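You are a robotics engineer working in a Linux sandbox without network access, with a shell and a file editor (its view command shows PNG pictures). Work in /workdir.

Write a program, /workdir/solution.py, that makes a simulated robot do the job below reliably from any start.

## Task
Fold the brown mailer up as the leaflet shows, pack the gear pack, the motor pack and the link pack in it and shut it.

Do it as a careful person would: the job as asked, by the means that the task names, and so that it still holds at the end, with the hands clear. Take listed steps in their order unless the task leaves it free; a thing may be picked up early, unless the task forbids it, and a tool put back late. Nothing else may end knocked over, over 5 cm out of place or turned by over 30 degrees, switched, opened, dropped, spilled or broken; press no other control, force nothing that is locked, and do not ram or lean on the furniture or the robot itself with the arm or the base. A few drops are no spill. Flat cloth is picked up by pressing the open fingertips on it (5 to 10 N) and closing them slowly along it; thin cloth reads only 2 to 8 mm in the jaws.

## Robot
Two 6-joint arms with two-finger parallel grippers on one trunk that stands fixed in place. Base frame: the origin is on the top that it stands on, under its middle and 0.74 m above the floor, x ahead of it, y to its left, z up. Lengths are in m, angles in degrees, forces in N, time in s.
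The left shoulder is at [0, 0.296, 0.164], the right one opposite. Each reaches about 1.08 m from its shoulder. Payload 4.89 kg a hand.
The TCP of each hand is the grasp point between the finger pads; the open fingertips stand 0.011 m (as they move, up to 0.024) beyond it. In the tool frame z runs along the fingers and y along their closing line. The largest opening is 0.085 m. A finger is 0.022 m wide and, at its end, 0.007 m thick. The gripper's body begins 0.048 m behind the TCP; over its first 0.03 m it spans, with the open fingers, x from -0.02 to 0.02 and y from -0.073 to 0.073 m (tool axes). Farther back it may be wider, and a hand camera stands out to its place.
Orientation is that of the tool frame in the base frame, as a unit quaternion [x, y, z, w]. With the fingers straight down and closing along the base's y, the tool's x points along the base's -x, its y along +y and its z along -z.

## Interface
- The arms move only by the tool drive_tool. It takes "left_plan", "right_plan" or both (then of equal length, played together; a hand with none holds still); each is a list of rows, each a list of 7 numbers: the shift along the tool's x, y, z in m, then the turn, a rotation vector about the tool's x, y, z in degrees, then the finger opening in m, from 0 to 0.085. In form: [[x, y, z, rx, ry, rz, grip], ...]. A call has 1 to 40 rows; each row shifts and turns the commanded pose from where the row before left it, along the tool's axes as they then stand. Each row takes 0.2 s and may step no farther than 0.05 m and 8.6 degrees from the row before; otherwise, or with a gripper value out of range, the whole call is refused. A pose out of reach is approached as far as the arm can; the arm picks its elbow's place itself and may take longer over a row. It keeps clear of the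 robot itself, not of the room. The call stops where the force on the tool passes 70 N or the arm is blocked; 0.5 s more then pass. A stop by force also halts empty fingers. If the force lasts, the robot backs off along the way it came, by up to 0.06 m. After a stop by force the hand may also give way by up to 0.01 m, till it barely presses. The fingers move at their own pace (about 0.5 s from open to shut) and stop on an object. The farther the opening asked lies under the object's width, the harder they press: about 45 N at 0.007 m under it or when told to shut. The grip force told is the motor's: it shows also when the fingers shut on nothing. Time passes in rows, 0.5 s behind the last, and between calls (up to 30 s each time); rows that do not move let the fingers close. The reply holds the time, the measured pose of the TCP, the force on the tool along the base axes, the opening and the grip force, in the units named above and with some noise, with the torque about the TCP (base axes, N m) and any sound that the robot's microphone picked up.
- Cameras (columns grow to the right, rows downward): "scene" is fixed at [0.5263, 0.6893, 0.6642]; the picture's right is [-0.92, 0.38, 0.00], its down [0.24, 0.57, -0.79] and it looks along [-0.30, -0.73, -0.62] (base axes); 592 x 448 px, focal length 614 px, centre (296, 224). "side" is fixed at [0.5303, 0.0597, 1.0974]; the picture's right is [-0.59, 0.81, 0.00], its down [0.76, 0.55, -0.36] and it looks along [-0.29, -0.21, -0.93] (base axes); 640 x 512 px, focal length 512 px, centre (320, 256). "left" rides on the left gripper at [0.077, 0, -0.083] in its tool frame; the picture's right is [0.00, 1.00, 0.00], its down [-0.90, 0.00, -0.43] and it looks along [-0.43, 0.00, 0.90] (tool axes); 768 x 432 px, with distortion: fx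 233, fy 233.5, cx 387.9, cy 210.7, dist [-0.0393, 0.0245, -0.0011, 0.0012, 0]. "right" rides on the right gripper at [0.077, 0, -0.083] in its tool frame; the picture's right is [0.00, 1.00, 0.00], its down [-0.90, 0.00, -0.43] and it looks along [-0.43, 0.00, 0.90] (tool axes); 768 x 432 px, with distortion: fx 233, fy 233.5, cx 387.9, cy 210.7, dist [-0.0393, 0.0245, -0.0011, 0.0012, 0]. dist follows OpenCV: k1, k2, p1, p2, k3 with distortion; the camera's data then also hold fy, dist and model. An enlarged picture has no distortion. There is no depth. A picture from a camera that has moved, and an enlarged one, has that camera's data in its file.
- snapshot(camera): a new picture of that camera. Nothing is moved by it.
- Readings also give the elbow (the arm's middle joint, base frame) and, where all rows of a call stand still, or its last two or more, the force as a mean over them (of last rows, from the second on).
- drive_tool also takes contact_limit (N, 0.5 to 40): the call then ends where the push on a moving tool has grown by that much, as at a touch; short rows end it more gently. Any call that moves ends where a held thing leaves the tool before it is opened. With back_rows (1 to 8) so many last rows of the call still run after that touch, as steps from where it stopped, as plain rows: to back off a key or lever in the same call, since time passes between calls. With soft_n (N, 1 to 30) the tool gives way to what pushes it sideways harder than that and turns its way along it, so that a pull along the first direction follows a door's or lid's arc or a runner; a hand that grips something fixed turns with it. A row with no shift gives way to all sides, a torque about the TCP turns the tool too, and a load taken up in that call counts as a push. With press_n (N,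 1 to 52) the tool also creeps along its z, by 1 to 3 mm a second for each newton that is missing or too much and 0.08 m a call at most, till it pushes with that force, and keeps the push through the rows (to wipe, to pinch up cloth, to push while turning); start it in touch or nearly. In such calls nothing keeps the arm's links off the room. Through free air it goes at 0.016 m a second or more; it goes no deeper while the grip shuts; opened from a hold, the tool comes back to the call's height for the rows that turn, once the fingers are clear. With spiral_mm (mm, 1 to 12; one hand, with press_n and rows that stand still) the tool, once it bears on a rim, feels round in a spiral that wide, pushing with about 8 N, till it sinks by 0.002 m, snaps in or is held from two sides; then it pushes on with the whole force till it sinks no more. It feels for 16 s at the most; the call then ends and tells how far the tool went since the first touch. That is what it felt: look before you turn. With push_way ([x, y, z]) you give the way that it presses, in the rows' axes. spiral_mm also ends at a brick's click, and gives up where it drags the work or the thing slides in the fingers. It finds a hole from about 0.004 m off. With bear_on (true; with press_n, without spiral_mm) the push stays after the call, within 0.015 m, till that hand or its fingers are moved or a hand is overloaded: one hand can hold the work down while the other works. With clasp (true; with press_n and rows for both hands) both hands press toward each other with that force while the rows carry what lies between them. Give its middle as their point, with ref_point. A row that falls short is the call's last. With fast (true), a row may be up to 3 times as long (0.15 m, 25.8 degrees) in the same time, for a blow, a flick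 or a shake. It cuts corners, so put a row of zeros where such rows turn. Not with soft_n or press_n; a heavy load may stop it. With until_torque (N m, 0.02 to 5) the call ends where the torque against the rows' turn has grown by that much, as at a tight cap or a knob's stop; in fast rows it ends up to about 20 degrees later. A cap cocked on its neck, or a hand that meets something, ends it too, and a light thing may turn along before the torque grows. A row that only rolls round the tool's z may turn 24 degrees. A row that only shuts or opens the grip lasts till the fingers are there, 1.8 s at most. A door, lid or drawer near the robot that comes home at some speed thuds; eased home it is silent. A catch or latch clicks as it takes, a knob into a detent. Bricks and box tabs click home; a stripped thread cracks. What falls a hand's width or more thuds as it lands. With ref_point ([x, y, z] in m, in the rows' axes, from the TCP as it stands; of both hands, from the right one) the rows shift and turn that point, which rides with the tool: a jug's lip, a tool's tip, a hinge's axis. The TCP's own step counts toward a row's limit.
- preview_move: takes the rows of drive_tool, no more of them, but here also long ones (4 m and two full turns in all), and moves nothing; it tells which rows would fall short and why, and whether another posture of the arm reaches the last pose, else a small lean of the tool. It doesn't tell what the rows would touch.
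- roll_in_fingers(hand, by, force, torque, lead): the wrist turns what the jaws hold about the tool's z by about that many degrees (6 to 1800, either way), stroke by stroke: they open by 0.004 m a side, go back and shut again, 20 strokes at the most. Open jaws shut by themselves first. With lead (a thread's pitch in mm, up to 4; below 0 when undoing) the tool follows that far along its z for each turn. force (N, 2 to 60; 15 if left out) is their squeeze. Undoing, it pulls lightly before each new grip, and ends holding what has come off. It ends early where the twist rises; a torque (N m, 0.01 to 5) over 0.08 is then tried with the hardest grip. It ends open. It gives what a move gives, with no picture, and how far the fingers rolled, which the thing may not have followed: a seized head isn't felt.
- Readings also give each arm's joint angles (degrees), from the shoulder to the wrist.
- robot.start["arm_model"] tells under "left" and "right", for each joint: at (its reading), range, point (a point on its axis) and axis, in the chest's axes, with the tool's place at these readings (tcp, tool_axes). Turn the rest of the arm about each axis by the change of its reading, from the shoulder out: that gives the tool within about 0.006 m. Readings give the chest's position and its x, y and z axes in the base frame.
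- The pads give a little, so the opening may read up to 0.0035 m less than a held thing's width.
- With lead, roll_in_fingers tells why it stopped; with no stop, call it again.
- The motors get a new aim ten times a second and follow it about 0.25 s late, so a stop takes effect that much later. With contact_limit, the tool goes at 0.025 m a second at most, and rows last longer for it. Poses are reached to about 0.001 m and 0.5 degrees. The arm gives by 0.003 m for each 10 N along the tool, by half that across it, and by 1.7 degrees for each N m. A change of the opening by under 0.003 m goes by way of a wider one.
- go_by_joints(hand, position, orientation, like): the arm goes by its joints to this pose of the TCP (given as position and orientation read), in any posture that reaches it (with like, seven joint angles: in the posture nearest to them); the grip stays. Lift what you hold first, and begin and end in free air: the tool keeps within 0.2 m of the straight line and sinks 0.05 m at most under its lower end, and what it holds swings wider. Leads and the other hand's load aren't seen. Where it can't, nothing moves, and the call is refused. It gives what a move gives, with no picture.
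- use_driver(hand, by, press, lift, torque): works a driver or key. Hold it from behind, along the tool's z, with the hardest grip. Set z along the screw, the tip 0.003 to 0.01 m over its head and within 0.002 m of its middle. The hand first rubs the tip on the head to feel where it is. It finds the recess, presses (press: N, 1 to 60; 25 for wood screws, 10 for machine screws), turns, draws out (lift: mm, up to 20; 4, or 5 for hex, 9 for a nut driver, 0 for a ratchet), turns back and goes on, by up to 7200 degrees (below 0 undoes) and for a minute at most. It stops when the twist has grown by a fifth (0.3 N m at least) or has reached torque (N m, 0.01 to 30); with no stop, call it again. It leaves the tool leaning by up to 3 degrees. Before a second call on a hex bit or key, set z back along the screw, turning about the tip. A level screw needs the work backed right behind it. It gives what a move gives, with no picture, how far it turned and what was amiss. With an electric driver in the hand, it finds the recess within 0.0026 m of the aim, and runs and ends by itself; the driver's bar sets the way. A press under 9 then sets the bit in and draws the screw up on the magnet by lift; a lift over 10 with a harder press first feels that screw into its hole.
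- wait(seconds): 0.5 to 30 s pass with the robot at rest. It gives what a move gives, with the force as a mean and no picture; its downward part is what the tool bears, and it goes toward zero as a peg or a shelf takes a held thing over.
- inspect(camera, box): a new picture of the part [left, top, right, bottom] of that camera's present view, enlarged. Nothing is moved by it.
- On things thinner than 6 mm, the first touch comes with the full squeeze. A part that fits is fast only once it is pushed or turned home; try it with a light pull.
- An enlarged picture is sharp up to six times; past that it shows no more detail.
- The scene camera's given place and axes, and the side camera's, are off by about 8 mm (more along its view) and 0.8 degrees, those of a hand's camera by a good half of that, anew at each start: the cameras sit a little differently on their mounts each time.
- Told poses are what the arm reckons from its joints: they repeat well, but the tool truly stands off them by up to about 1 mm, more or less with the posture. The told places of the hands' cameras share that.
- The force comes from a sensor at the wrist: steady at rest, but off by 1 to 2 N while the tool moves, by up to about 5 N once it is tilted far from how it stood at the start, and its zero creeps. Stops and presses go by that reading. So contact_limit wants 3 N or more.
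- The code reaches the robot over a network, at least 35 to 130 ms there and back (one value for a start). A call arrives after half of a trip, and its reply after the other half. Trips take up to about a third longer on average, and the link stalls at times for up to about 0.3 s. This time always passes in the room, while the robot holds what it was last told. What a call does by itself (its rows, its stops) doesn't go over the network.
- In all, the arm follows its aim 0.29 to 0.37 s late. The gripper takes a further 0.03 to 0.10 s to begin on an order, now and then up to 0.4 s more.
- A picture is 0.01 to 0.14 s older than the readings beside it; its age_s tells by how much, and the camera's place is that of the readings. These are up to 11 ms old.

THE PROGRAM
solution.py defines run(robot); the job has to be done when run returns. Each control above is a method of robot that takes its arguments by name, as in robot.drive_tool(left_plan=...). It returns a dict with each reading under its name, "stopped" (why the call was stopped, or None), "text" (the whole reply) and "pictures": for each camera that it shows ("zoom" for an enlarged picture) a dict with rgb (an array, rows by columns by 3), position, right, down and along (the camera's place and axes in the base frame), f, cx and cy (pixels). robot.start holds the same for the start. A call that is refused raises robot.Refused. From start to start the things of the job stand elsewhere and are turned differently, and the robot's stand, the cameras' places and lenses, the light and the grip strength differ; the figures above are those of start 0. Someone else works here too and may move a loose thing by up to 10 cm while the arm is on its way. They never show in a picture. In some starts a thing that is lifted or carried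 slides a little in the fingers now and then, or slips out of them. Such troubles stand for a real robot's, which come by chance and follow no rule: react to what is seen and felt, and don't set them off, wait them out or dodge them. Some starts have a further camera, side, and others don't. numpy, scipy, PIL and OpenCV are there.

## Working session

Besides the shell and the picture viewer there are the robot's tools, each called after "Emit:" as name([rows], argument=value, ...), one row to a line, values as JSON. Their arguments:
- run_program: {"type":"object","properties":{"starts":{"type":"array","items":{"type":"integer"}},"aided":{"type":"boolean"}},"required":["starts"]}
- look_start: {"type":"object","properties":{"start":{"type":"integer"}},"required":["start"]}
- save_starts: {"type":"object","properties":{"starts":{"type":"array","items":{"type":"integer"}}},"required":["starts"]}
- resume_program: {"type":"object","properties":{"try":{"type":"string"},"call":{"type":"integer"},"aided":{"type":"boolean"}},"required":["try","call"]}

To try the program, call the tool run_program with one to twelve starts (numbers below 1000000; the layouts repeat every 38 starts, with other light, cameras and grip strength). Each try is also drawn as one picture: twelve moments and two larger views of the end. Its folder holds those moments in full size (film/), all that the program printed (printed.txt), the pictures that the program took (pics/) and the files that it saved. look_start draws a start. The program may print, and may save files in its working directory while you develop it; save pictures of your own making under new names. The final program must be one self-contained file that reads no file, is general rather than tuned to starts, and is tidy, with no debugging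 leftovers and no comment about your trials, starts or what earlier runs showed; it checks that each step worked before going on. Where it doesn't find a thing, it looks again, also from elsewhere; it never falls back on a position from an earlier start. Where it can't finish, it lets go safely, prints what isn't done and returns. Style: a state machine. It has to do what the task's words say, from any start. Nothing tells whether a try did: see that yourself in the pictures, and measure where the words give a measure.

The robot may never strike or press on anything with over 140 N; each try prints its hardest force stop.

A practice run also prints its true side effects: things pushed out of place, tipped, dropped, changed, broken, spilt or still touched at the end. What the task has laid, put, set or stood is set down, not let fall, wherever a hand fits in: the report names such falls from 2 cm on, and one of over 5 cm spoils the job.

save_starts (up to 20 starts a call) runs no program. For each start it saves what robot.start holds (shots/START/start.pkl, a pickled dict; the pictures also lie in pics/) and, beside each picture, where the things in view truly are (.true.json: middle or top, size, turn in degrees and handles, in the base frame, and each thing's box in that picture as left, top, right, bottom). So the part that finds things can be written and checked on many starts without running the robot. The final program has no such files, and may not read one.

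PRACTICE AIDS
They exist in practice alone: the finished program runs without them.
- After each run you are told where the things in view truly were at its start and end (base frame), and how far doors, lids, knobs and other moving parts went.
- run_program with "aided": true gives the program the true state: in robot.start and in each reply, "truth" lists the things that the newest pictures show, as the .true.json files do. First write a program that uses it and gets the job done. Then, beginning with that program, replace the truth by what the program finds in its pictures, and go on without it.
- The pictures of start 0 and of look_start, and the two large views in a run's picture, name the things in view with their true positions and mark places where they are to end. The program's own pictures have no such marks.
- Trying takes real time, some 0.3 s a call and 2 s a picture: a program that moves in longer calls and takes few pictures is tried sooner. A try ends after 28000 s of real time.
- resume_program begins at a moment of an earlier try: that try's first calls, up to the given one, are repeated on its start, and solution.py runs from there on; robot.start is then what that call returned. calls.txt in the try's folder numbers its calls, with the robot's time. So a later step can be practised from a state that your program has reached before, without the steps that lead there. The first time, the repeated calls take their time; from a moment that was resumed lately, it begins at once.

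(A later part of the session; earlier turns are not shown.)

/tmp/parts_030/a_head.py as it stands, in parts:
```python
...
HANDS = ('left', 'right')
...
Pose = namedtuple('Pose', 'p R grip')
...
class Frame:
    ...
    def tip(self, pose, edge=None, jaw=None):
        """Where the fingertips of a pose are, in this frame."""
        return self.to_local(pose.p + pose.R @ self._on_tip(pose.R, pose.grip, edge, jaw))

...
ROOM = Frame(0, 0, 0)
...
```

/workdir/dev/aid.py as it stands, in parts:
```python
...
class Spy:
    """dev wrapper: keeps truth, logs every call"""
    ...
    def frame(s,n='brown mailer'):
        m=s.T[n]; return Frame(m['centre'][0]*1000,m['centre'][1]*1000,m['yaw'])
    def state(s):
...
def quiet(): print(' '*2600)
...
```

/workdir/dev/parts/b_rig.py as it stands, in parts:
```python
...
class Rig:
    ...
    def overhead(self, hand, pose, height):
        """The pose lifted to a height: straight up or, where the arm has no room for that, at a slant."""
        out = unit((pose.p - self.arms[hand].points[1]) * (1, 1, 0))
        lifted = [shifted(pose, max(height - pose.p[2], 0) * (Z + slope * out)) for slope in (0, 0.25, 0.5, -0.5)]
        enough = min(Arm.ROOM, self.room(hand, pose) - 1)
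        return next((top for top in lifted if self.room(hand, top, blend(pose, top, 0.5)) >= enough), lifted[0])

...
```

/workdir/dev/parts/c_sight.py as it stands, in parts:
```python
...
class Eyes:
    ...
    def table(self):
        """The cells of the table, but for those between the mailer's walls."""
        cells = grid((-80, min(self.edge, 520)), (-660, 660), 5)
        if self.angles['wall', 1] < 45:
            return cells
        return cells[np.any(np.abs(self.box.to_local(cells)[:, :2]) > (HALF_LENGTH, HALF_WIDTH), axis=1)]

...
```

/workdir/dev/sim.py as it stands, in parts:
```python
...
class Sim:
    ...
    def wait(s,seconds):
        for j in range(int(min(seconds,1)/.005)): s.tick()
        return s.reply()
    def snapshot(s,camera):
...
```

View /tmp/a.png

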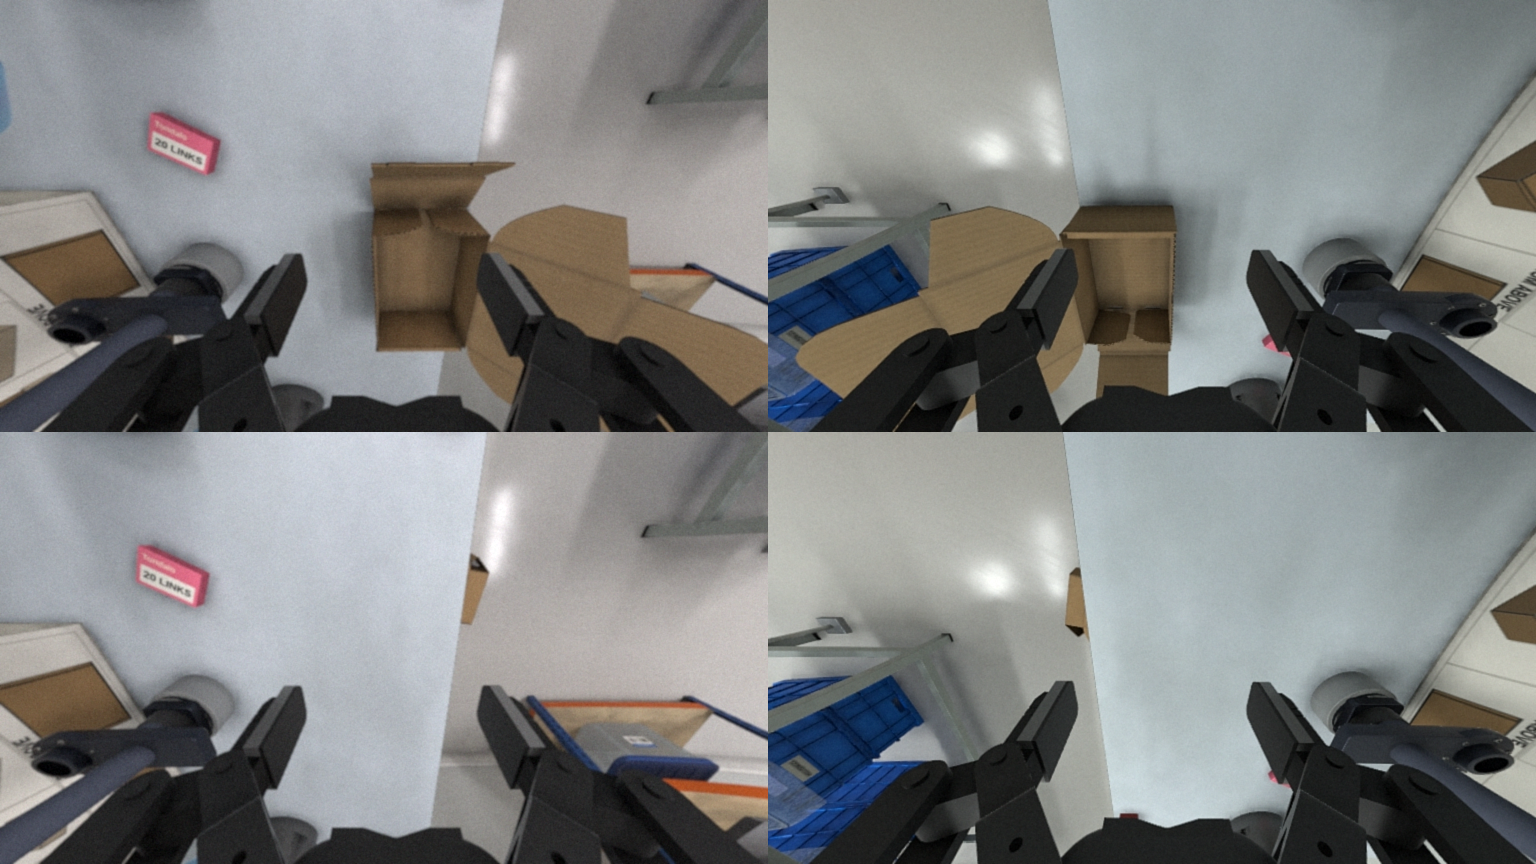

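```bash
cd /workdir && cat > dev/e7.py <<'EOF'
def run(robot):
    spy=Spy(robot); r=robot.start
    print(r['text'][:1500]); 
    for c in robot.start['pictures'].keys()|{'left','right','scene'}: spy.snapshot(camera=c)
    print(spy.state()); B=spy.frame()
    for h in HANDS:
        P=Pose(np.array(r[h+'_position'])*1000,Rotation.from_quat(r[h+'_orientation']).as_matrix(),r[h+'_width']*1000)
        print(h,B.tip(P),ROOM.tip(P),np.array(r[h+'_ft_force'])@B.R,P.grip)
    spy.wait(seconds=1); spy.snapshot(camera='scene'); print(spy.state())
    quiet()
EOF
dev/build dev/e7.py
```

```text
1883 solution.py
```

Emit:
resume_program(try="035_start231", call=189, aided=true)

```text
start 231: the program ran to its end; ended at 374 s after 5 calls; force stops 1, the hardest at 70 N; side effects: order left side is still touched; order left inner is still touched; picture: runs/037_start231/film.png
truly, at the start (base frame, m): brown mailer middle [0.23, -0.068, 0.002], turned 83.0 degrees; gear pack middle [0.27, -0.521, 0.008], turned 146.0 degrees; brown mailer inside top [0.226, -0.067, 0.003], turned 83.0 degrees; motor pack middle [0.301, 0.298, 0.009], turned 148.0 degrees; link pack middle [0.035, 0.201, 0.008], turned -28.0 degrees; brown mailer left front ear middle [0.315, -0.214, 0.002], turned to -0.0 degrees (shut 90.0, open 0.0); brown mailer right front ear middle [0.348, 0.054, 0.002], turned to -0.0 degrees (shut 90.0, open 0.0); brown mailer front wall middle [0.332, -0.08, 0.002], turned to 0.0 degrees (shut 90.0, open 0.0); brown mailer left wall top middle [0.208, -0.251, 0.002], turned to 0.0 degrees (shut 90.0, open 0.0); brown mailer left inner wall middle [0.203, -0.29, 0.002], turned to 0.0 degrees (shut 90.0, open 0.0); brown mailer left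 outer wall middle [0.213, -0.212, 0.002], turned to 0.0 degrees (shut 90.0, open 0.0)
truly, at the end (base frame, m): brown mailer middle [0.341, -0.002, 0.002], turned -89.0 degrees; gear pack middle [0.27, -0.521, 0.008], turned 146.0 degrees; brown mailer inside top [0.345, -0.002, 0.003], turned -89.0 degrees; motor pack middle [0.375, 0.399, 0.009], turned 90.0 degrees; link pack middle [0.035, 0.201, 0.008], turned -28.0 degrees; brown mailer left back ear middle [0.38, 0.103, 0.039], turned to 89.5 degrees (shut 90.0, open 0.0); brown mailer right wall top middle [0.343, -0.108, 0.075], turned to 88.8 degrees (shut 90.0, open 0.0); brown mailer left inner wall middle [0.34, 0.094, 0.041], turned to 92.8 degrees (shut 90.0, open 0.0); brown mailer left outer wall middle [0.34, 0.106, 0.038], turned to 89.3 degrees (shut 90.0, open 0.0); brown mailer left wall top middle [0.34, 0.103, 0.075], turned to 77.6 degrees (shut 90.0, open 0.0); brown mailer right inner wall middle [0.342, -0.104, 0.039], turned to 90.6 degrees (shut 90.0, open 0.0); brown mailer left front ear middle [0.305, 0.102, 0.036], turned to 89.6 degrees (shut 90.0, open 0.0); brown mailer right outer wall middle [0.343, -0.111, 0.038], turned to 89.6 degrees (shut 90.0, open 0.0); brown mailer right back ear middle [0.382, -0.107, 0.039], turned to 89.6 degrees (shut 90.0, open 0.0); brown mailer right front ear middle [0.307, -0.108, 0.036], turned to 89.6 degrees (shut 90.0, open 0.0); brown mailer back wall middle [0.411, -0.002, 0.038], turned to 85.0 degrees (shut 90.0, open 0.0)
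truly, parts that move: brown mailer left front ear turns from 90 (shut) to 0 (open) degrees: -0 at the start, -0 to 89.9 on the way, 89.6 at the end; brown mailer right front ear turns from 90 (shut) to 0 (open) degrees: -0 at the start, -0 to 90 on the way, 89.6 at the end; brown mailer front wall turns from 90 (shut) to 0 (open) degrees: 0 at the start, 0 to 91 on the way, 91 at the end; brown mailer left wall top turns from 90 (shut) to 0 (open) degrees: 0 at the start, 0 to 92.1 on the way, 77.6 at the end; brown mailer left inner wall turns from 90 (shut) to 0 (open) degrees: 0 at the start, 0 to 92.8 on the way, 92.8 at the end; brown mailer left outer wall turns from 90 (shut) to 0 (open) degrees: 0 at the start, 0 to 90.2 on the way, 89.3 at the end; brown mailer right wall top turns from 90 (shut) to 0 (open) degrees: 88.3 at the start, 88.3 to 88.9 on the way, 88.8 at the end; brown mailer left lid wing turns from 90 (shut) to 0 (open) degrees: 0.1 at the start, 0.1 to 0.1 on the way, 0.1 at the end
```

```bash
cd /workdir; sed 's/ *$//' runs/037_start231/printed.txt; ls runs/037_start231/pics | tail -12
```

```text
t: 372.5
left_position: [0.3612, 0.0982, 0.0391]
left_orientation: [-0.004, 1.0, -0.002, 0.0]
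left_ft_force: [-0.9, -0.2, 4.0]
left_mean force: [-0.44, 0.66, 4.01]
left_ft_torque: [-0.07, -0.11, 0.03]
left_width: 0.0197
left_grip_force: 8.6
left_joint angles: [29.1, 9.4, 0.0, 131.1, 140.6, 89.8, 29.5]
left_elbow: [0.117, 0.3799, 0.583]
right_position: [0.3431, -0.1033, 0.0944]
right_orientation: [0.708, -0.707, -0.002, 0.0]
right_ft_force: [-0.5, -0.3, 0.0]
right_mean force: [-0.4, -0.48, 0.42]
right_ft_torque: [0.06, -0.04, 0.01]
right_width: 0.0744
right_grip_force: 0.1
right_joint angles: [29.7, 0.4, 0.0, 129.7, 130.0, 89.7, -60.5]
right_elbow: [0.0589, -0.4119, 0.589]
right joints allow a turn about the tool's z of: [230.0, -110.0]
chest position: [0.0, -0.0001, 0.1639]
chest axes: [[1.0, 0.0, 0.0], [0.0, 1.0, 0.0], [0.0, 0.0, 1.0]]
stops so far: 1, the hardest at 70 N
brown(341,-2,2,-89,0) gear (270,-521,8,146,0) motor(375,399,9,90,0) link (35,201,8,-28,0) LBE=90 RWT=89 LIW=92 LOW=89 LWT=78 RIW=91 LFE=90 ROW=90 RBE=90 RFE=90 BW=85
left [-99.7  21.9  15.2] [361.2  98.1  15.2] [ 0.2 -0.9  4. ] 19.7
right [101.3   0.3  80. ] [ 343.1 -103.3   80. ] [ 0.3 -0.5  0. ] 74.39999999999999


229_scene.json
229_scene.png
230_right.json
230_right.png
231_left.json
231_left.png
233_scene.json
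233_scene.png
```

Emit:
resume_program(try="035_start257", call=238, aided=true)

```text
start 257: the program ran to its end; ended at 468 s after 5 calls; force stops 0; side effects: order gears is still touched; picture: runs/038_start257/film.png
truly, at the start (base frame, m): brown mailer middle [0.262, 0.0, 0.002], turned 113.0 degrees; gear pack middle [0.088, -0.297, 0.008], turned 78.0 degrees; brown mailer inside top [0.258, -0.002, 0.003], turned 113.0 degrees; motor pack middle [0.314, 0.307, 0.009], turned 9.0 degrees; link pack middle [0.215, 0.377, 0.008], turned 108.0 degrees; brown mailer left front ear middle [0.409, -0.084, 0.002], turned to -0.0 degrees (shut 90.0, open 0.0); brown mailer front wall middle [0.356, 0.041, 0.002], turned to 0.0 degrees (shut 90.0, open 0.0); brown mailer left outer wall middle [0.319, -0.133, 0.002], turned to 0.0 degrees (shut 90.0, open 0.0); brown mailer left wall top middle [0.335, -0.17, 0.002], turned to 0.0 degrees (shut 90.0, open 0.0); brown mailer left inner wall middle [0.351, -0.206, 0.002], turned to 0.0 degrees (shut 90.0, open 0.0); brown mailer right front ear middle [0.301, 0.164, 0.002], turned to -0.0 degrees (shut 90.0, open 0.0)
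truly, at the end (base frame, m): brown mailer middle [0.326, -0.001, 0.002], turned -89.0 degrees; gear pack middle [0.375, -0.299, 0.029], turned 89.0 degrees; brown mailer inside top [0.33, -0.001, 0.003], turned -89.0 degrees; motor pack middle [0.401, 0.4, 0.009], turned 0.0 degrees; link pack middle [0.215, 0.377, 0.008], turned 108.0 degrees; brown mailer right back ear middle [0.367, -0.106, 0.039], turned to 89.6 degrees (shut 90.0, open 0.0); brown mailer right outer wall middle [0.327, -0.11, 0.038], turned to 89.6 degrees (shut 90.0, open 0.0); brown mailer right wall top middle [0.327, -0.107, 0.075], turned to 86.6 degrees (shut 90.0, open 0.0); brown mailer right inner wall middle [0.327, -0.103, 0.039], turned to 92.8 degrees (shut 90.0, open 0.0); brown mailer right lid wing middle [0.451, -0.125, 0.116], turned to 0.2 degrees (shut 90.0, open 0.0); brown mailer right front ear middle [0.292, -0.107, 0.036], turned to 89.6 degrees (shut 90.0, open 0.0); brown mailer back wall middle [0.396, -0.001, 0.038], turned to 85.0 degrees (shut 90.0, open 0.0); brown mailer lid middle [0.449, 0.0, 0.116], turned to -45.3 degrees (shut 90.0, open 0.0); brown mailer front wall middle [0.26, -0.002, 0.038], turned to 91.0 degrees (shut 90.0, open 0.0); brown mailer tuck flap middle [0.525, 0.001, 0.178], turned to -0.9 degrees (shut 90.0, open 0.0); brown mailer left inner wall middle [0.325, 0.1, 0.038], turned to 87.7 degrees (shut 90.0, open 0.0)
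truly, parts that move: brown mailer left front ear turns from 90 (shut) to 0 (open) degrees: -0 at the start, -77.5 to 150.8 on the way, 89.6 at the end; brown mailer front wall turns from 90 (shut) to 0 (open) degrees: 0 at the start, 0 to 161.2 on the way, 91 at the end; brown mailer left outer wall turns from 90 (shut) to 0 (open) degrees: 0 at the start, -0.1 to 90.3 on the way, 89.6 at the end; brown mailer left wall top turns from 90 (shut) to 0 (open) degrees: 0 at the start, 0 to 92 on the way, 91.8 at the end; brown mailer left inner wall turns from 90 (shut) to 0 (open) degrees: 0 at the start, -0.2 to 110.8 on the way, 87.7 at the end; brown mailer right front ear turns from 90 (shut) to 0 (open) degrees: -0 at the start, -77.5 to 149 on the way, 89.6 at the end; brown mailer left back ear turns from 90 (shut) to 0 (open) degrees: 0 at the start, -77.3 to 148 on the way, 89.6 at the end; brown mailer right outer wall turns from 90 (shut) to 0 (open) degrees: -0 at the start, -0.1 to 90.4 on the way, 89.6 at the end
```

```bash
cd /workdir; sed 's/ *$//' runs/038_start257/printed.txt; ls runs/038_start257/pics | tail -8
```

```text
t: 465.7
left_position: [0.5407, 0.4492, 0.3311]
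left_orientation: [0.001, 1.0, 0.003, -0.001]
left_ft_force: [-0.4, -0.8, -0.9]
left_ft_torque: [0.16, -0.07, -0.01]
left_width: 0.0851
left_grip_force: 0.1
left_joint angles: [-19.4, -3.9, 0.0, 96.0, 92.2, 90.3, -19.5]
left_elbow: [0.0348, 0.404, 0.5883]
right_position: [0.3751, -0.29, 0.0442]
right_orientation: [0.684, 0.682, -0.183, 0.182]
right_ft_force: [-0.8, 0.2, -0.4]
right_ft_torque: [-0.05, -0.04, 0.08]
right_width: 0.0547
right_grip_force: 23.6
right_joint angles: [19.0, 6.3, 0.0, 136.8, 132.4, 118.1, 111.8]
right_elbow: [0.1019, -0.3979, 0.5859]
right joints allow a turn about the tool's z of: [60.0, -280.0]
chest position: [-0.0001, 0.0, 0.164]
chest axes: [[1.0, 0.0, 0.0], [0.0, 1.0, 0.0], [0.0, 0.0, 1.0]]
stopped in row 3 (right hand): the force on the tool changed by as much as was asked; the commanded pose now lies on the row's line, as far along as the tool got
brown(326,-1,2,-89,0) gear (375,-299,28,89,26) motor(401,400,9,0,0) link (215,377,8,108,0) RBE=90 ROW=90 RWT=87 RIW=93 RFE=90 BW=85 L=-45 FW=91 TF=-1 LIW=88
left [-446.4  222.5  320.4] [540.7 449.3 320.4] [ 0.8 -0.4 -0.9] 85.1
right [299.5  43.8  27.3] [ 375.1 -299.7   27.3] [-0.2 -0.8 -0.4] 54.699999999999996
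gear (375,-299,29,89,26)

280_left.json
280_left.png
281_scene.json
281_scene.png
282_right.json
282_right.png
284_scene.json
284_scene.png
```

```bash
cd /workdir
for r in runs/034_* ; do echo "## $r"; sed 's/ *$//' $r/printed.txt | awk '/== BACK_WALL/{exit} /rub_up|pry/{print}' | sed 's/  */ /g; s/ w0//; s/[LR]FE=-*[0-9]*//g; s/rub_up//' | awk '{$1="";$2="";print}' | cut -c1-70 | tail -n +2 | tr '\n' ';' | cut -c1-900; echo; done
```

```text
## runs/034_start109
  L(25.5,-157.0,-0.6) F(0,0,1) TOUCH |;  L(25.4,-150.6,-0.2) F(-0,-1,-0) TOUCH |;  L(25.4,-150.5,0.0) F(0,-7,-0) |;  L(24.8,-121.4,58.5) F(0,-7,3) | FW=52;  L(25.1,-169.7,24.6) F(-0,0,-0) | FW=23;

## runs/034_start51
  L(45.2,-156.7,0.1) F(0,0,0) TOUCH |;  L(45.6,-150.8,1.0) F(1,-1,0) TOUCH |;  L(45.4,-150.7,0.6) F(-1,-6,0) |;  L(44.8,-121.5,59.0) F(0,-7,3) | brown(275,-31,2,109,0) FW=51;  L(45.1,-170.1,23.9) F(0,1,0) | FW=22;

## runs/034_start52
  R(-45.9,-155.6,-0.5) F(-0,1,2) TOUCH |;  R(-45.8,-149.8,-0.1) F(-0,-1,2) TOUCH |;  R(-45.7,-149.7,0.2) F(-1,-6,1) |;  R(-43.5,-119.1,57.2) F(-0,0,1) | brown(279,-126,2,97,0) FW=2;  R(-41.3,-170.8,25.1) F(0,0,2) |;  pry R(-42.7,-140.9,44.8) F(5,1,1) w45 |;  pry R(-43.1,-135.1,21.3) F(4,1,1) w45 |;  pry R(-43.1,-121.7,21.8) F(4,-1,1) w45 TOUCH | brown(278,-126,2,97,0;  pry R(-43.0,-141.4,43.8) F(5,1,2) w45 |;  R(-42.8,-157.4,4.9) F(0,-0,1) |;  R(-42.7,-157.7,-0.3) F(-1,0,2) TOUCH |;  R(-44.0,-150.2,0.5) F(0,-1,2) TOUCH |;  R(-44.0,-150.2,0.0) F(0,-5,2) |;  R(-44.1,-120.0,56.8) F(0,-3,1) | FW=55;  R(-43.2,-170.8,24.8) F(0,-0,1) | FW=25;

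## runs/034_start53
  L(45.3,-157.5,0.5) F(0,-0,0) TOUCH |;  L(45.0,-151.0,0.8) F(1,-1,0) TOUCH |;  L(44.9,-151.1,0.6) F(2,-7,1) |;  L(45.2,-120.4,58.3) F(1,0,0) | FW=18;  L(45.2,-170.7,24.6) F(-0,0,0) |;  pry L(45.2,-141.7,45.6) F(-0,-1,0) w45 |;  pry L(45.1,-135.1,22.2) F(-0,-1,0) w45 |;  pry L(44.8,-111.1,22.4) F(-0,-1,0) w45 |;  pry L(45.2,-86.5,59.8) F(-2,-4,-4) w46 | FW=50;  pry L(45.4,-148.4,60.4) F(-1,-0,0) w45 | FW=23;

## runs/034_start56
  R(-46.3,-156.8,0.1) F(-0,0,1) TOUCH |;  R(-45.9,-150.3,0.3) F(0,0,0) TOUCH |;  R(-46.0,-150.3,0.8) F(1,-4,-0) |;  R(-43.9,-119.3,57.4) F(-0,0,-0) | brown(287,-114,2,110,0) FW=5;  R(-44.6,-170.7,24.9) F(-0,0,0) |;  pry R(-44.7,-141.4,45.3) F(-2,2,2) w45 |;  pry R(-44.3,-135.0,20.7) F(-2,1,2) w45 |;  pry R(-42.6,-121.3,21.6) F(-2,2,2) w45 TOUCH | brown(286,-114,2,109,;  pry R(-42.2,-142.8,44.3) F(-2,2,1) w45 |;  pry R(-44.7,-140.0,45.5) F(-2,2,2) w45 |;  pry R(-45.1,-134.1,21.0) F(-2,2,2) w45 |;  pry R(-45.3,-111.4,21.0) F(-2,-2,1) w45 | FW=12;  pry R(-45.7,-86.9,59.5) F(-4,-1,-2) w46 | brown(286,-114,2,109,0) FW;  pry R(-45.5,-148.7,60.4) F(-2,2,2) w45 | FW=23;

## runs/034_start57
  L(47.2,-156.3,-0.1) F(0,0,0) TOUCH |;  L(47.1,-149.8,0.2) F(-0,-2,-0) TOUCH |;  L(47.1,-149.8,-0.2) F(-0,-6,0) |;  L(47.1,-121.3,58.7) F(2,-7,3) | FW=53;  L(47.0,-169.5,24.7) F(-0,-0,-0) | FW=24;

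## runs/034_start58
  R(-43.9,-155.6,-0.1) F(0,0,1) |;  R(-44.9,-150.1,0.1) F(-0,-1,1) TOUCH |;  R(-44.8,-150.0,0.6) F(1,-7,0) |;  R(-44.9,-121.1,59.2) F(-2,-6,2) | FW=54;  R(-44.3,-169.6,25.0) F(0,-0,0) | FW=24;

## runs/034_start59
  R(-44.2,-158.6,0.0) F(0,0,0) TOUCH |;  R(-44.6,-150.7,0.3) F(-0,-1,0) TOUCH |;  R(-43.7,-150.2,0.5) F(-2,-7,0) | brown(262,-63,2,63,0);  R(-43.9,-121.8,59.2) F(-1,-6,2) | FW=53;  R(-43.0,-170.7,24.7) F(-0,0,0) | FW=24;

## runs/034_start61
  L(45.1,-156.9,-0.7) F(0,0,2) TOUCH |;  L(44.7,-149.2,-0.2) F(0,-1,-0) TOUCH |;  L(44.6,-149.2,-0.5) F(0,-6,0) |;  L(44.5,-118.7,56.9) F(0,-0,0) | brown(317,-10,2,109,0) FW=19;  L(45.1,-170.9,24.6) F(0,-0,0) |;  pry L(44.4,-139.9,43.7) F(0,-3,-0) w45 |;  pry L(44.4,-134.4,20.7) F(1,-3,-1) w45 |;  pry L(44.7,-110.1,20.6) F(1,-3,-1) w45 |;  pry L(44.8,-85.5,58.8) F(1,-5,-5) w45 | FW=50;  pry L(44.3,-147.4,60.3) F(1,-2,-1) w45 | FW=23;

## runs/034_start62
  L(42.8,-158.0,0.3) F(-0,-0,0) TOUCH |;  L(42.4,-150.3,0.6) F(-0,-1,0) TOUCH |;  L(42.5,-150.5,0.6) F(-1,-6,0) |;  L(43.2,-120.2,57.6) F(-0,-1,0) | brown(300,-43,2,84,0) FW=14;  L(42.3,-171.0,24.5) F(-1,-1,1) |;  pry L(42.9,-141.5,44.6) F(1,-2,1) w45 |;  pry L(43.1,-135.8,21.5) F(2,-2,1) w45 |;  pry L(43.0,-111.8,21.2) F(2,-2,1) w45 |;  pry L(43.6,-86.9,59.0) F(2,-4,-4) w45 | FW=49;  pry L(42.5,-147.5,60.2) F(2,-2,1) w45 | brown(301,-43,2,84,0) FW=22;

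## runs/034_start64
  L(45.7,-156.4,-0.4) F(-0,0,1) TOUCH |;  L(44.7,-150.1,-0.4) F(0,0,0) TOUCH | brown(299,47,2,81,0);  L(44.7,-150.0,0.0) F(-0,-4,0) |;  L(45.0,-118.8,56.6) F(0,-0,0) | FW=13;  L(45.0,-170.2,24.5) F(0,0,0) |;  pry L(44.9,-140.7,44.2) F(1,-1,1) w45 |;  pry L(45.1,-134.9,20.4) F(2,-1,1) w45 |;  pry L(44.5,-110.8,20.3) F(1,-1,0) w45 |;  pry L(45.0,-85.8,57.5) F(1,-3,-4) w46 | FW=49;  pry L(44.9,-147.7,59.2) F(1,-1,0) w45 | FW=22;

## runs/034_start65
  R(-43.5,-157.7,0.0) F(0,0,0) TOUCH |;  R(-44.2,-151.1,0.5) F(0,-1,1) TOUCH |;  R(-44.2,-151.1,0.1) F(-1,-4,1) |;  R(-44.7,-120.0,57.8) F(-0,-0,0) | FW=19;  R(-43.4,-170.4,24.1) F(1,-0,1) |;  pry R(-44.5,-142.0,45.2) F(-1,-1,1) w45 |;  pry R(-44.3,-134.8,21.5) F(0,-2,1) w45 |;  pry R(-44.6,-111.5,21.8) F(-0,-2,-0) w45 |;  pry R(-44.4,-86.7,59.4) F(-0,-2,-4) w46 | FW=50;  pry R(-44.3,-148.2,60.3) F(-1,-1,1) w45 | FW=23;
```

```bash
cd /workdir && nproc; free -g | head -2; cat dev/scan dev/scanrep; grep -n "def \|^class " dev/sim.py; for r in runs/03[04]_*; do sed 's/ *$//' $r/printed.txt | awk '/== BACK_WALL/{f=1} f&&/ pry /{n++} END{printf "%d ", n}'; done
```

```text
2
               total        used        free      shared  buff/cache   available
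Mem:               3           0           3           0           0           3
#!/bin/bash
# dev/scan until-state starts...
u=$1; shift; mkdir -p /tmp/scan; cd /workdir
printf '%s\n' "$@" | xargs -P2 -I{} sh -c "OMP_NUM_THREADS=1 timeout 500 python3 dev/lj.py {} - $u > /tmp/scan/{}.txt 2>&1"
#!/usr/bin/env python3
import sys,re,collections,numpy as np
for s in sys.argv[1:] or range(38):
    t=open(f'/tmp/scan/{s}.txt').read(); w={}
    for l in re.findall('WARN (.*)',t):
        for k,v in eval(l).items():
            if 'table' not in k and not('cam-sh' in k and v>15): w[k]=min(w.get(k,999),v)
    print(s,re.findall('== (.*)',t)[-1],dict(collections.Counter(x[:90] for x in re.findall(r'(?:Trouble with |\w*Error)(.*)',t))) or '',w or '',end=' | ')
print()
5:def rect(x0,x1,y0,y1): return [(x0,y0),(x1,y0),(x1,y1),(x0,y1)]
6:def panels():
23:def build(th,hp,mu=0.6,edge=0.47,muf=0.7):
26:    def body(p,par):
67:def f3(v): return ' '.join(f'{x:.6g}' for x in v)
68:def g2q(w): return np.radians(40.06)-np.arcsin((0.037-(0.0854-w)/2)/0.0575)
69:def q2g(q): return 0.0854-2*(0.037-0.0575*np.sin(np.radians(40.06)-q))
70:class Arm:
71:    def __init__(s,m):
75:    def fk(s,q):
81:    def ik(s,p,R,q=None,n=12):
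88:    def caps(s,q):
92:def segd(a,b,c,d):
97:def clearance(caps):
113:def things(s):
118:class Refused(Exception): pass
119:class Sim:
121:    def __init__(s,start=6,mu=0.6,edge=0.47,place=None,muf=0.7):
134:    def save(s,f): pickle.dump((s.d.qpos,s.d.qvel,s.d.ctrl,s.d.time,s.m.qpos_spring,s.m.jnt_stiffness,s.hi,s.lo,s.cmd,s.g,s.gq,s.bear,s.lock,{h:a.q for h,a in s.arm.items()}),open(f,'wb'))
135:    def load(s,f):
139:    def pose(s,h): return s.d.xpos[s.bid[h]].copy(),s.d.xmat[s.bid[h]].reshape(3,3).copy()
140:    def tick(s):
155:    def watch(s):
163:    def arms(s,hs):
179:    def report(s):
183:    def drive_tool(s,left_plan=None,right_plan=None,contact_limit=None,press_n=None,push_way=None,bear_on=False,fast=False):
221:    def wait(s,seconds):
224:    def snapshot(s,camera):
237:    def reply(s,stop=None):
247:    def faces(s):
258:    def render(s,az,el,W=400,Hh=320,scale=800,at=(0,.03,.07)):
274:    def shot(s,tag='',view=None):
276:    def sheet(s,f='/tmp/s.png',cols=4,most=16):
281:    def preset(s,**A):
286:    def nopacks(s):
0 0 0 0 0 0 0 0 0 0 0 0 0 5 0 5 0 5 0 0 0 0 5 5 
```

```bash
cd /workdir && n=$(grep -n "def drive_tool" dev/sim.py | cut -d: -f1); sed -n "$n,$((n+62))p" dev/sim.py | cut -c1-260
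```

```text
    def drive_tool(s,left_plan=None,right_plan=None,contact_limit=None,press_n=None,push_way=None,bear_on=False,fast=False):
        pl={h:np.array(p,float) for h,p in(('left',left_plan),('right',right_plan)) if p is not None}; n=len(next(iter(pl.values()))); s.sound=None; stop=None
        for h,p in pl.items():
            k=3 if fast else 1
            if len(p)!=n or n>40 or np.linalg.norm(p[:,:3],axis=1).max()>.05*k or np.linalg.norm(p[:,3:6],axis=1).max()>8.6*k or p[:,6].min()<0 or p[:,6].max()>.085: raise Refused('rows')
        for h in s.H:
            if h in pl and not s.bear[h]: continue
            if h in pl: s.bear[h]=False
            if not s.bear[h] and np.linalg.norm(s.pose(h)[0]-s.cmd[h][0])>.002: s.cmd[h]=s.pose(h)
        F0={h:s.F[h].copy() for h in pl}
        for i in range(n):
            c0=dict(s.cmd); T=0.2; off={h:np.zeros(3) for h in pl}
            if contact_limit: T=max(T,max(np.linalg.norm(p[i,:3]) for p in pl.values())/.025)
            for h in pl:
                if not np.abs(pl[h][i,:6]).max()>1e-9: T=max(T,abs(pl[h][i,6]-s.g[h])/.17)
                s.g[h]=pl[h][i,6]
            N=int(round(T/.005)); dR={h:Rot.from_rotvec(np.outer(np.arange(1,N+1)/N,pl[h][i,3:6]),degrees=True).as_matrix() for h in pl}
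            for j in range(N):
                for h in pl:
                    p,R=c0[h]
                    if press_n:
                        w=R@np.array(push_way if push_way is not None else [0,0,1.]); w/=np.linalg.norm(w); off[h]+=w*.005*np.clip(.001*(press_n+s.F[h]@w),-.02,.02)
                    s.cmd[h]=(p+R@pl[h][i,:3]*(j+1)/N+off[h],R@dR[h][j])
                s.tick()
                if j%10==0: s.watch()
                if contact_limit and any(np.linalg.norm(s.F[h]-F0[h])>contact_limit and np.abs(pl[h][i,:6]).max()>0 for h in pl) and (i or j>12): stop=f'stopped in row {i+1}: the force on the tool changed by as much as was asked'
                if any(np.linalg.norm(s.F[h])>70 for h in pl) and j>12: stop=f'stopped in row {i+1}: force'
                if stop: break
            s.arms(pl); s.rows=getattr(s,'rows',0)+1
            if stop:
                for h in pl: s.cmd[h]=s.pose(h)
                break
        if bear_on:
            for h in pl: s.bear[h]=True
        for j in range(100):
            s.tick()
            if j%10==0: s.watch()
        return s.reply(stop)
    def wait(s,seconds):
        for j in range(int(min(seconds,1)/.005)): s.tick()
        return s.reply()
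    def snapshot(s,camera):
        p,R=s.pose(camera); o=p+R@(.077,0,-.083); A=np.array([(0,1,0),(-.9026,0,-.4305),(-.4305,0,.9026)])@R.T
        im=np.zeros((864,1536,3),np.uint8); im[:]=(150,143,133)
        u,v=np.meshgrid((np.arange(1536)+.5-768)/466,(np.arange(864)+.5-432)/466); D=[u*A[0,k]+v*A[1,k]+A[2,k] for k in range(3)]; t=-o[2]/np.minimum(D[2],-1e-6)
        im[(o[0]+t*D[0]<s.m.geom_pos[0][0]+.5)&(abs(o[1]+t*D[1])<.7)]=160
        items=[]
        for g,V,f,n in s.faces():
            nm=s.m.geom(g).name; c=(V-o)@A.T
            if c[:,2].min()<.012: continue
            col={'gear':(45,75,130),'moto':(160,68,58),'link':(185,90,105)}.get(nm[:4],(25,25,25) if s.m.geom_contype[g]>1 else (136,109,80))
            items.append((9 if nm=='base' else np.linalg.norm(c.mean(0))+(.3 if nm in('front wall','back wall') else 0),c,col))
        for _,c,col in sorted(items,key=lambda i:-i[0]): cv2.fillConvexPoly(im,cv2.convexHull(np.rint(8*(c[:,:2]/c[:,2:]*466+(767.5,431.5))).astype(np.int32)),col,shift=3)
        r=s.reply(); r['pictures']={camera:dict(rgb=cv2.resize(im,(768,432),interpolation=cv2.INTER_AREA),position=o+R@(.003,-.004,.002),right=A[0],down=A[1],along=A[2],f=233,cx=384,cy=216)}; return r
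    def reply(s,stop=None):
        r={'arm_model':s.model,'chest position':[0,0,.1642],'stopped':stop,'t':round(s.d.time,1),'pictures':{},'text':'chest axes '+(getattr(s,'sound',None) or '')}
        for h in s.H:
            p,R=s.pose(h); w=q2g(s.d.joint(h+'a1').qpos[0])
            r.update({h+'_joint angles':np.insert(s.arm[h].q,2,0),h+'_position':p,h+'_orientation':Rot.from_matrix(R).as_quat(),h+'_ft_force':s.F[h].copy(),h+'_ft_torque':s.M[h].copy(),h+'_width':w,h+'_grip_force':45. if w-s.g[h]>.002 or s.g[h]==0 else 0.})
        T=[]
        for n,b in(('brown mailer','base'),('gear pack',)*2,('motor pack',)*2,('link pack',)*2):
            B=s.d.body(b); R=B.xmat.reshape(3,3); T.append({'name':n,'centre':[round(float(x),4) for x in B.xpos],'size':s.th[n]['size'],'yaw':round(float(np.degrees(np.arctan2(R[1,0],R[0,0]))),1),'tilt':round(float(np.degrees(np.arccos(min(1,R[2,2])))))})
        for n,a in zip(s.names,s.qa): T.append({'name':'brown mailer '+n,'now':round(float(np.degrees(s.d.qpos[a])),1),'pivot':list(s.d.body(n).xpos)})
```

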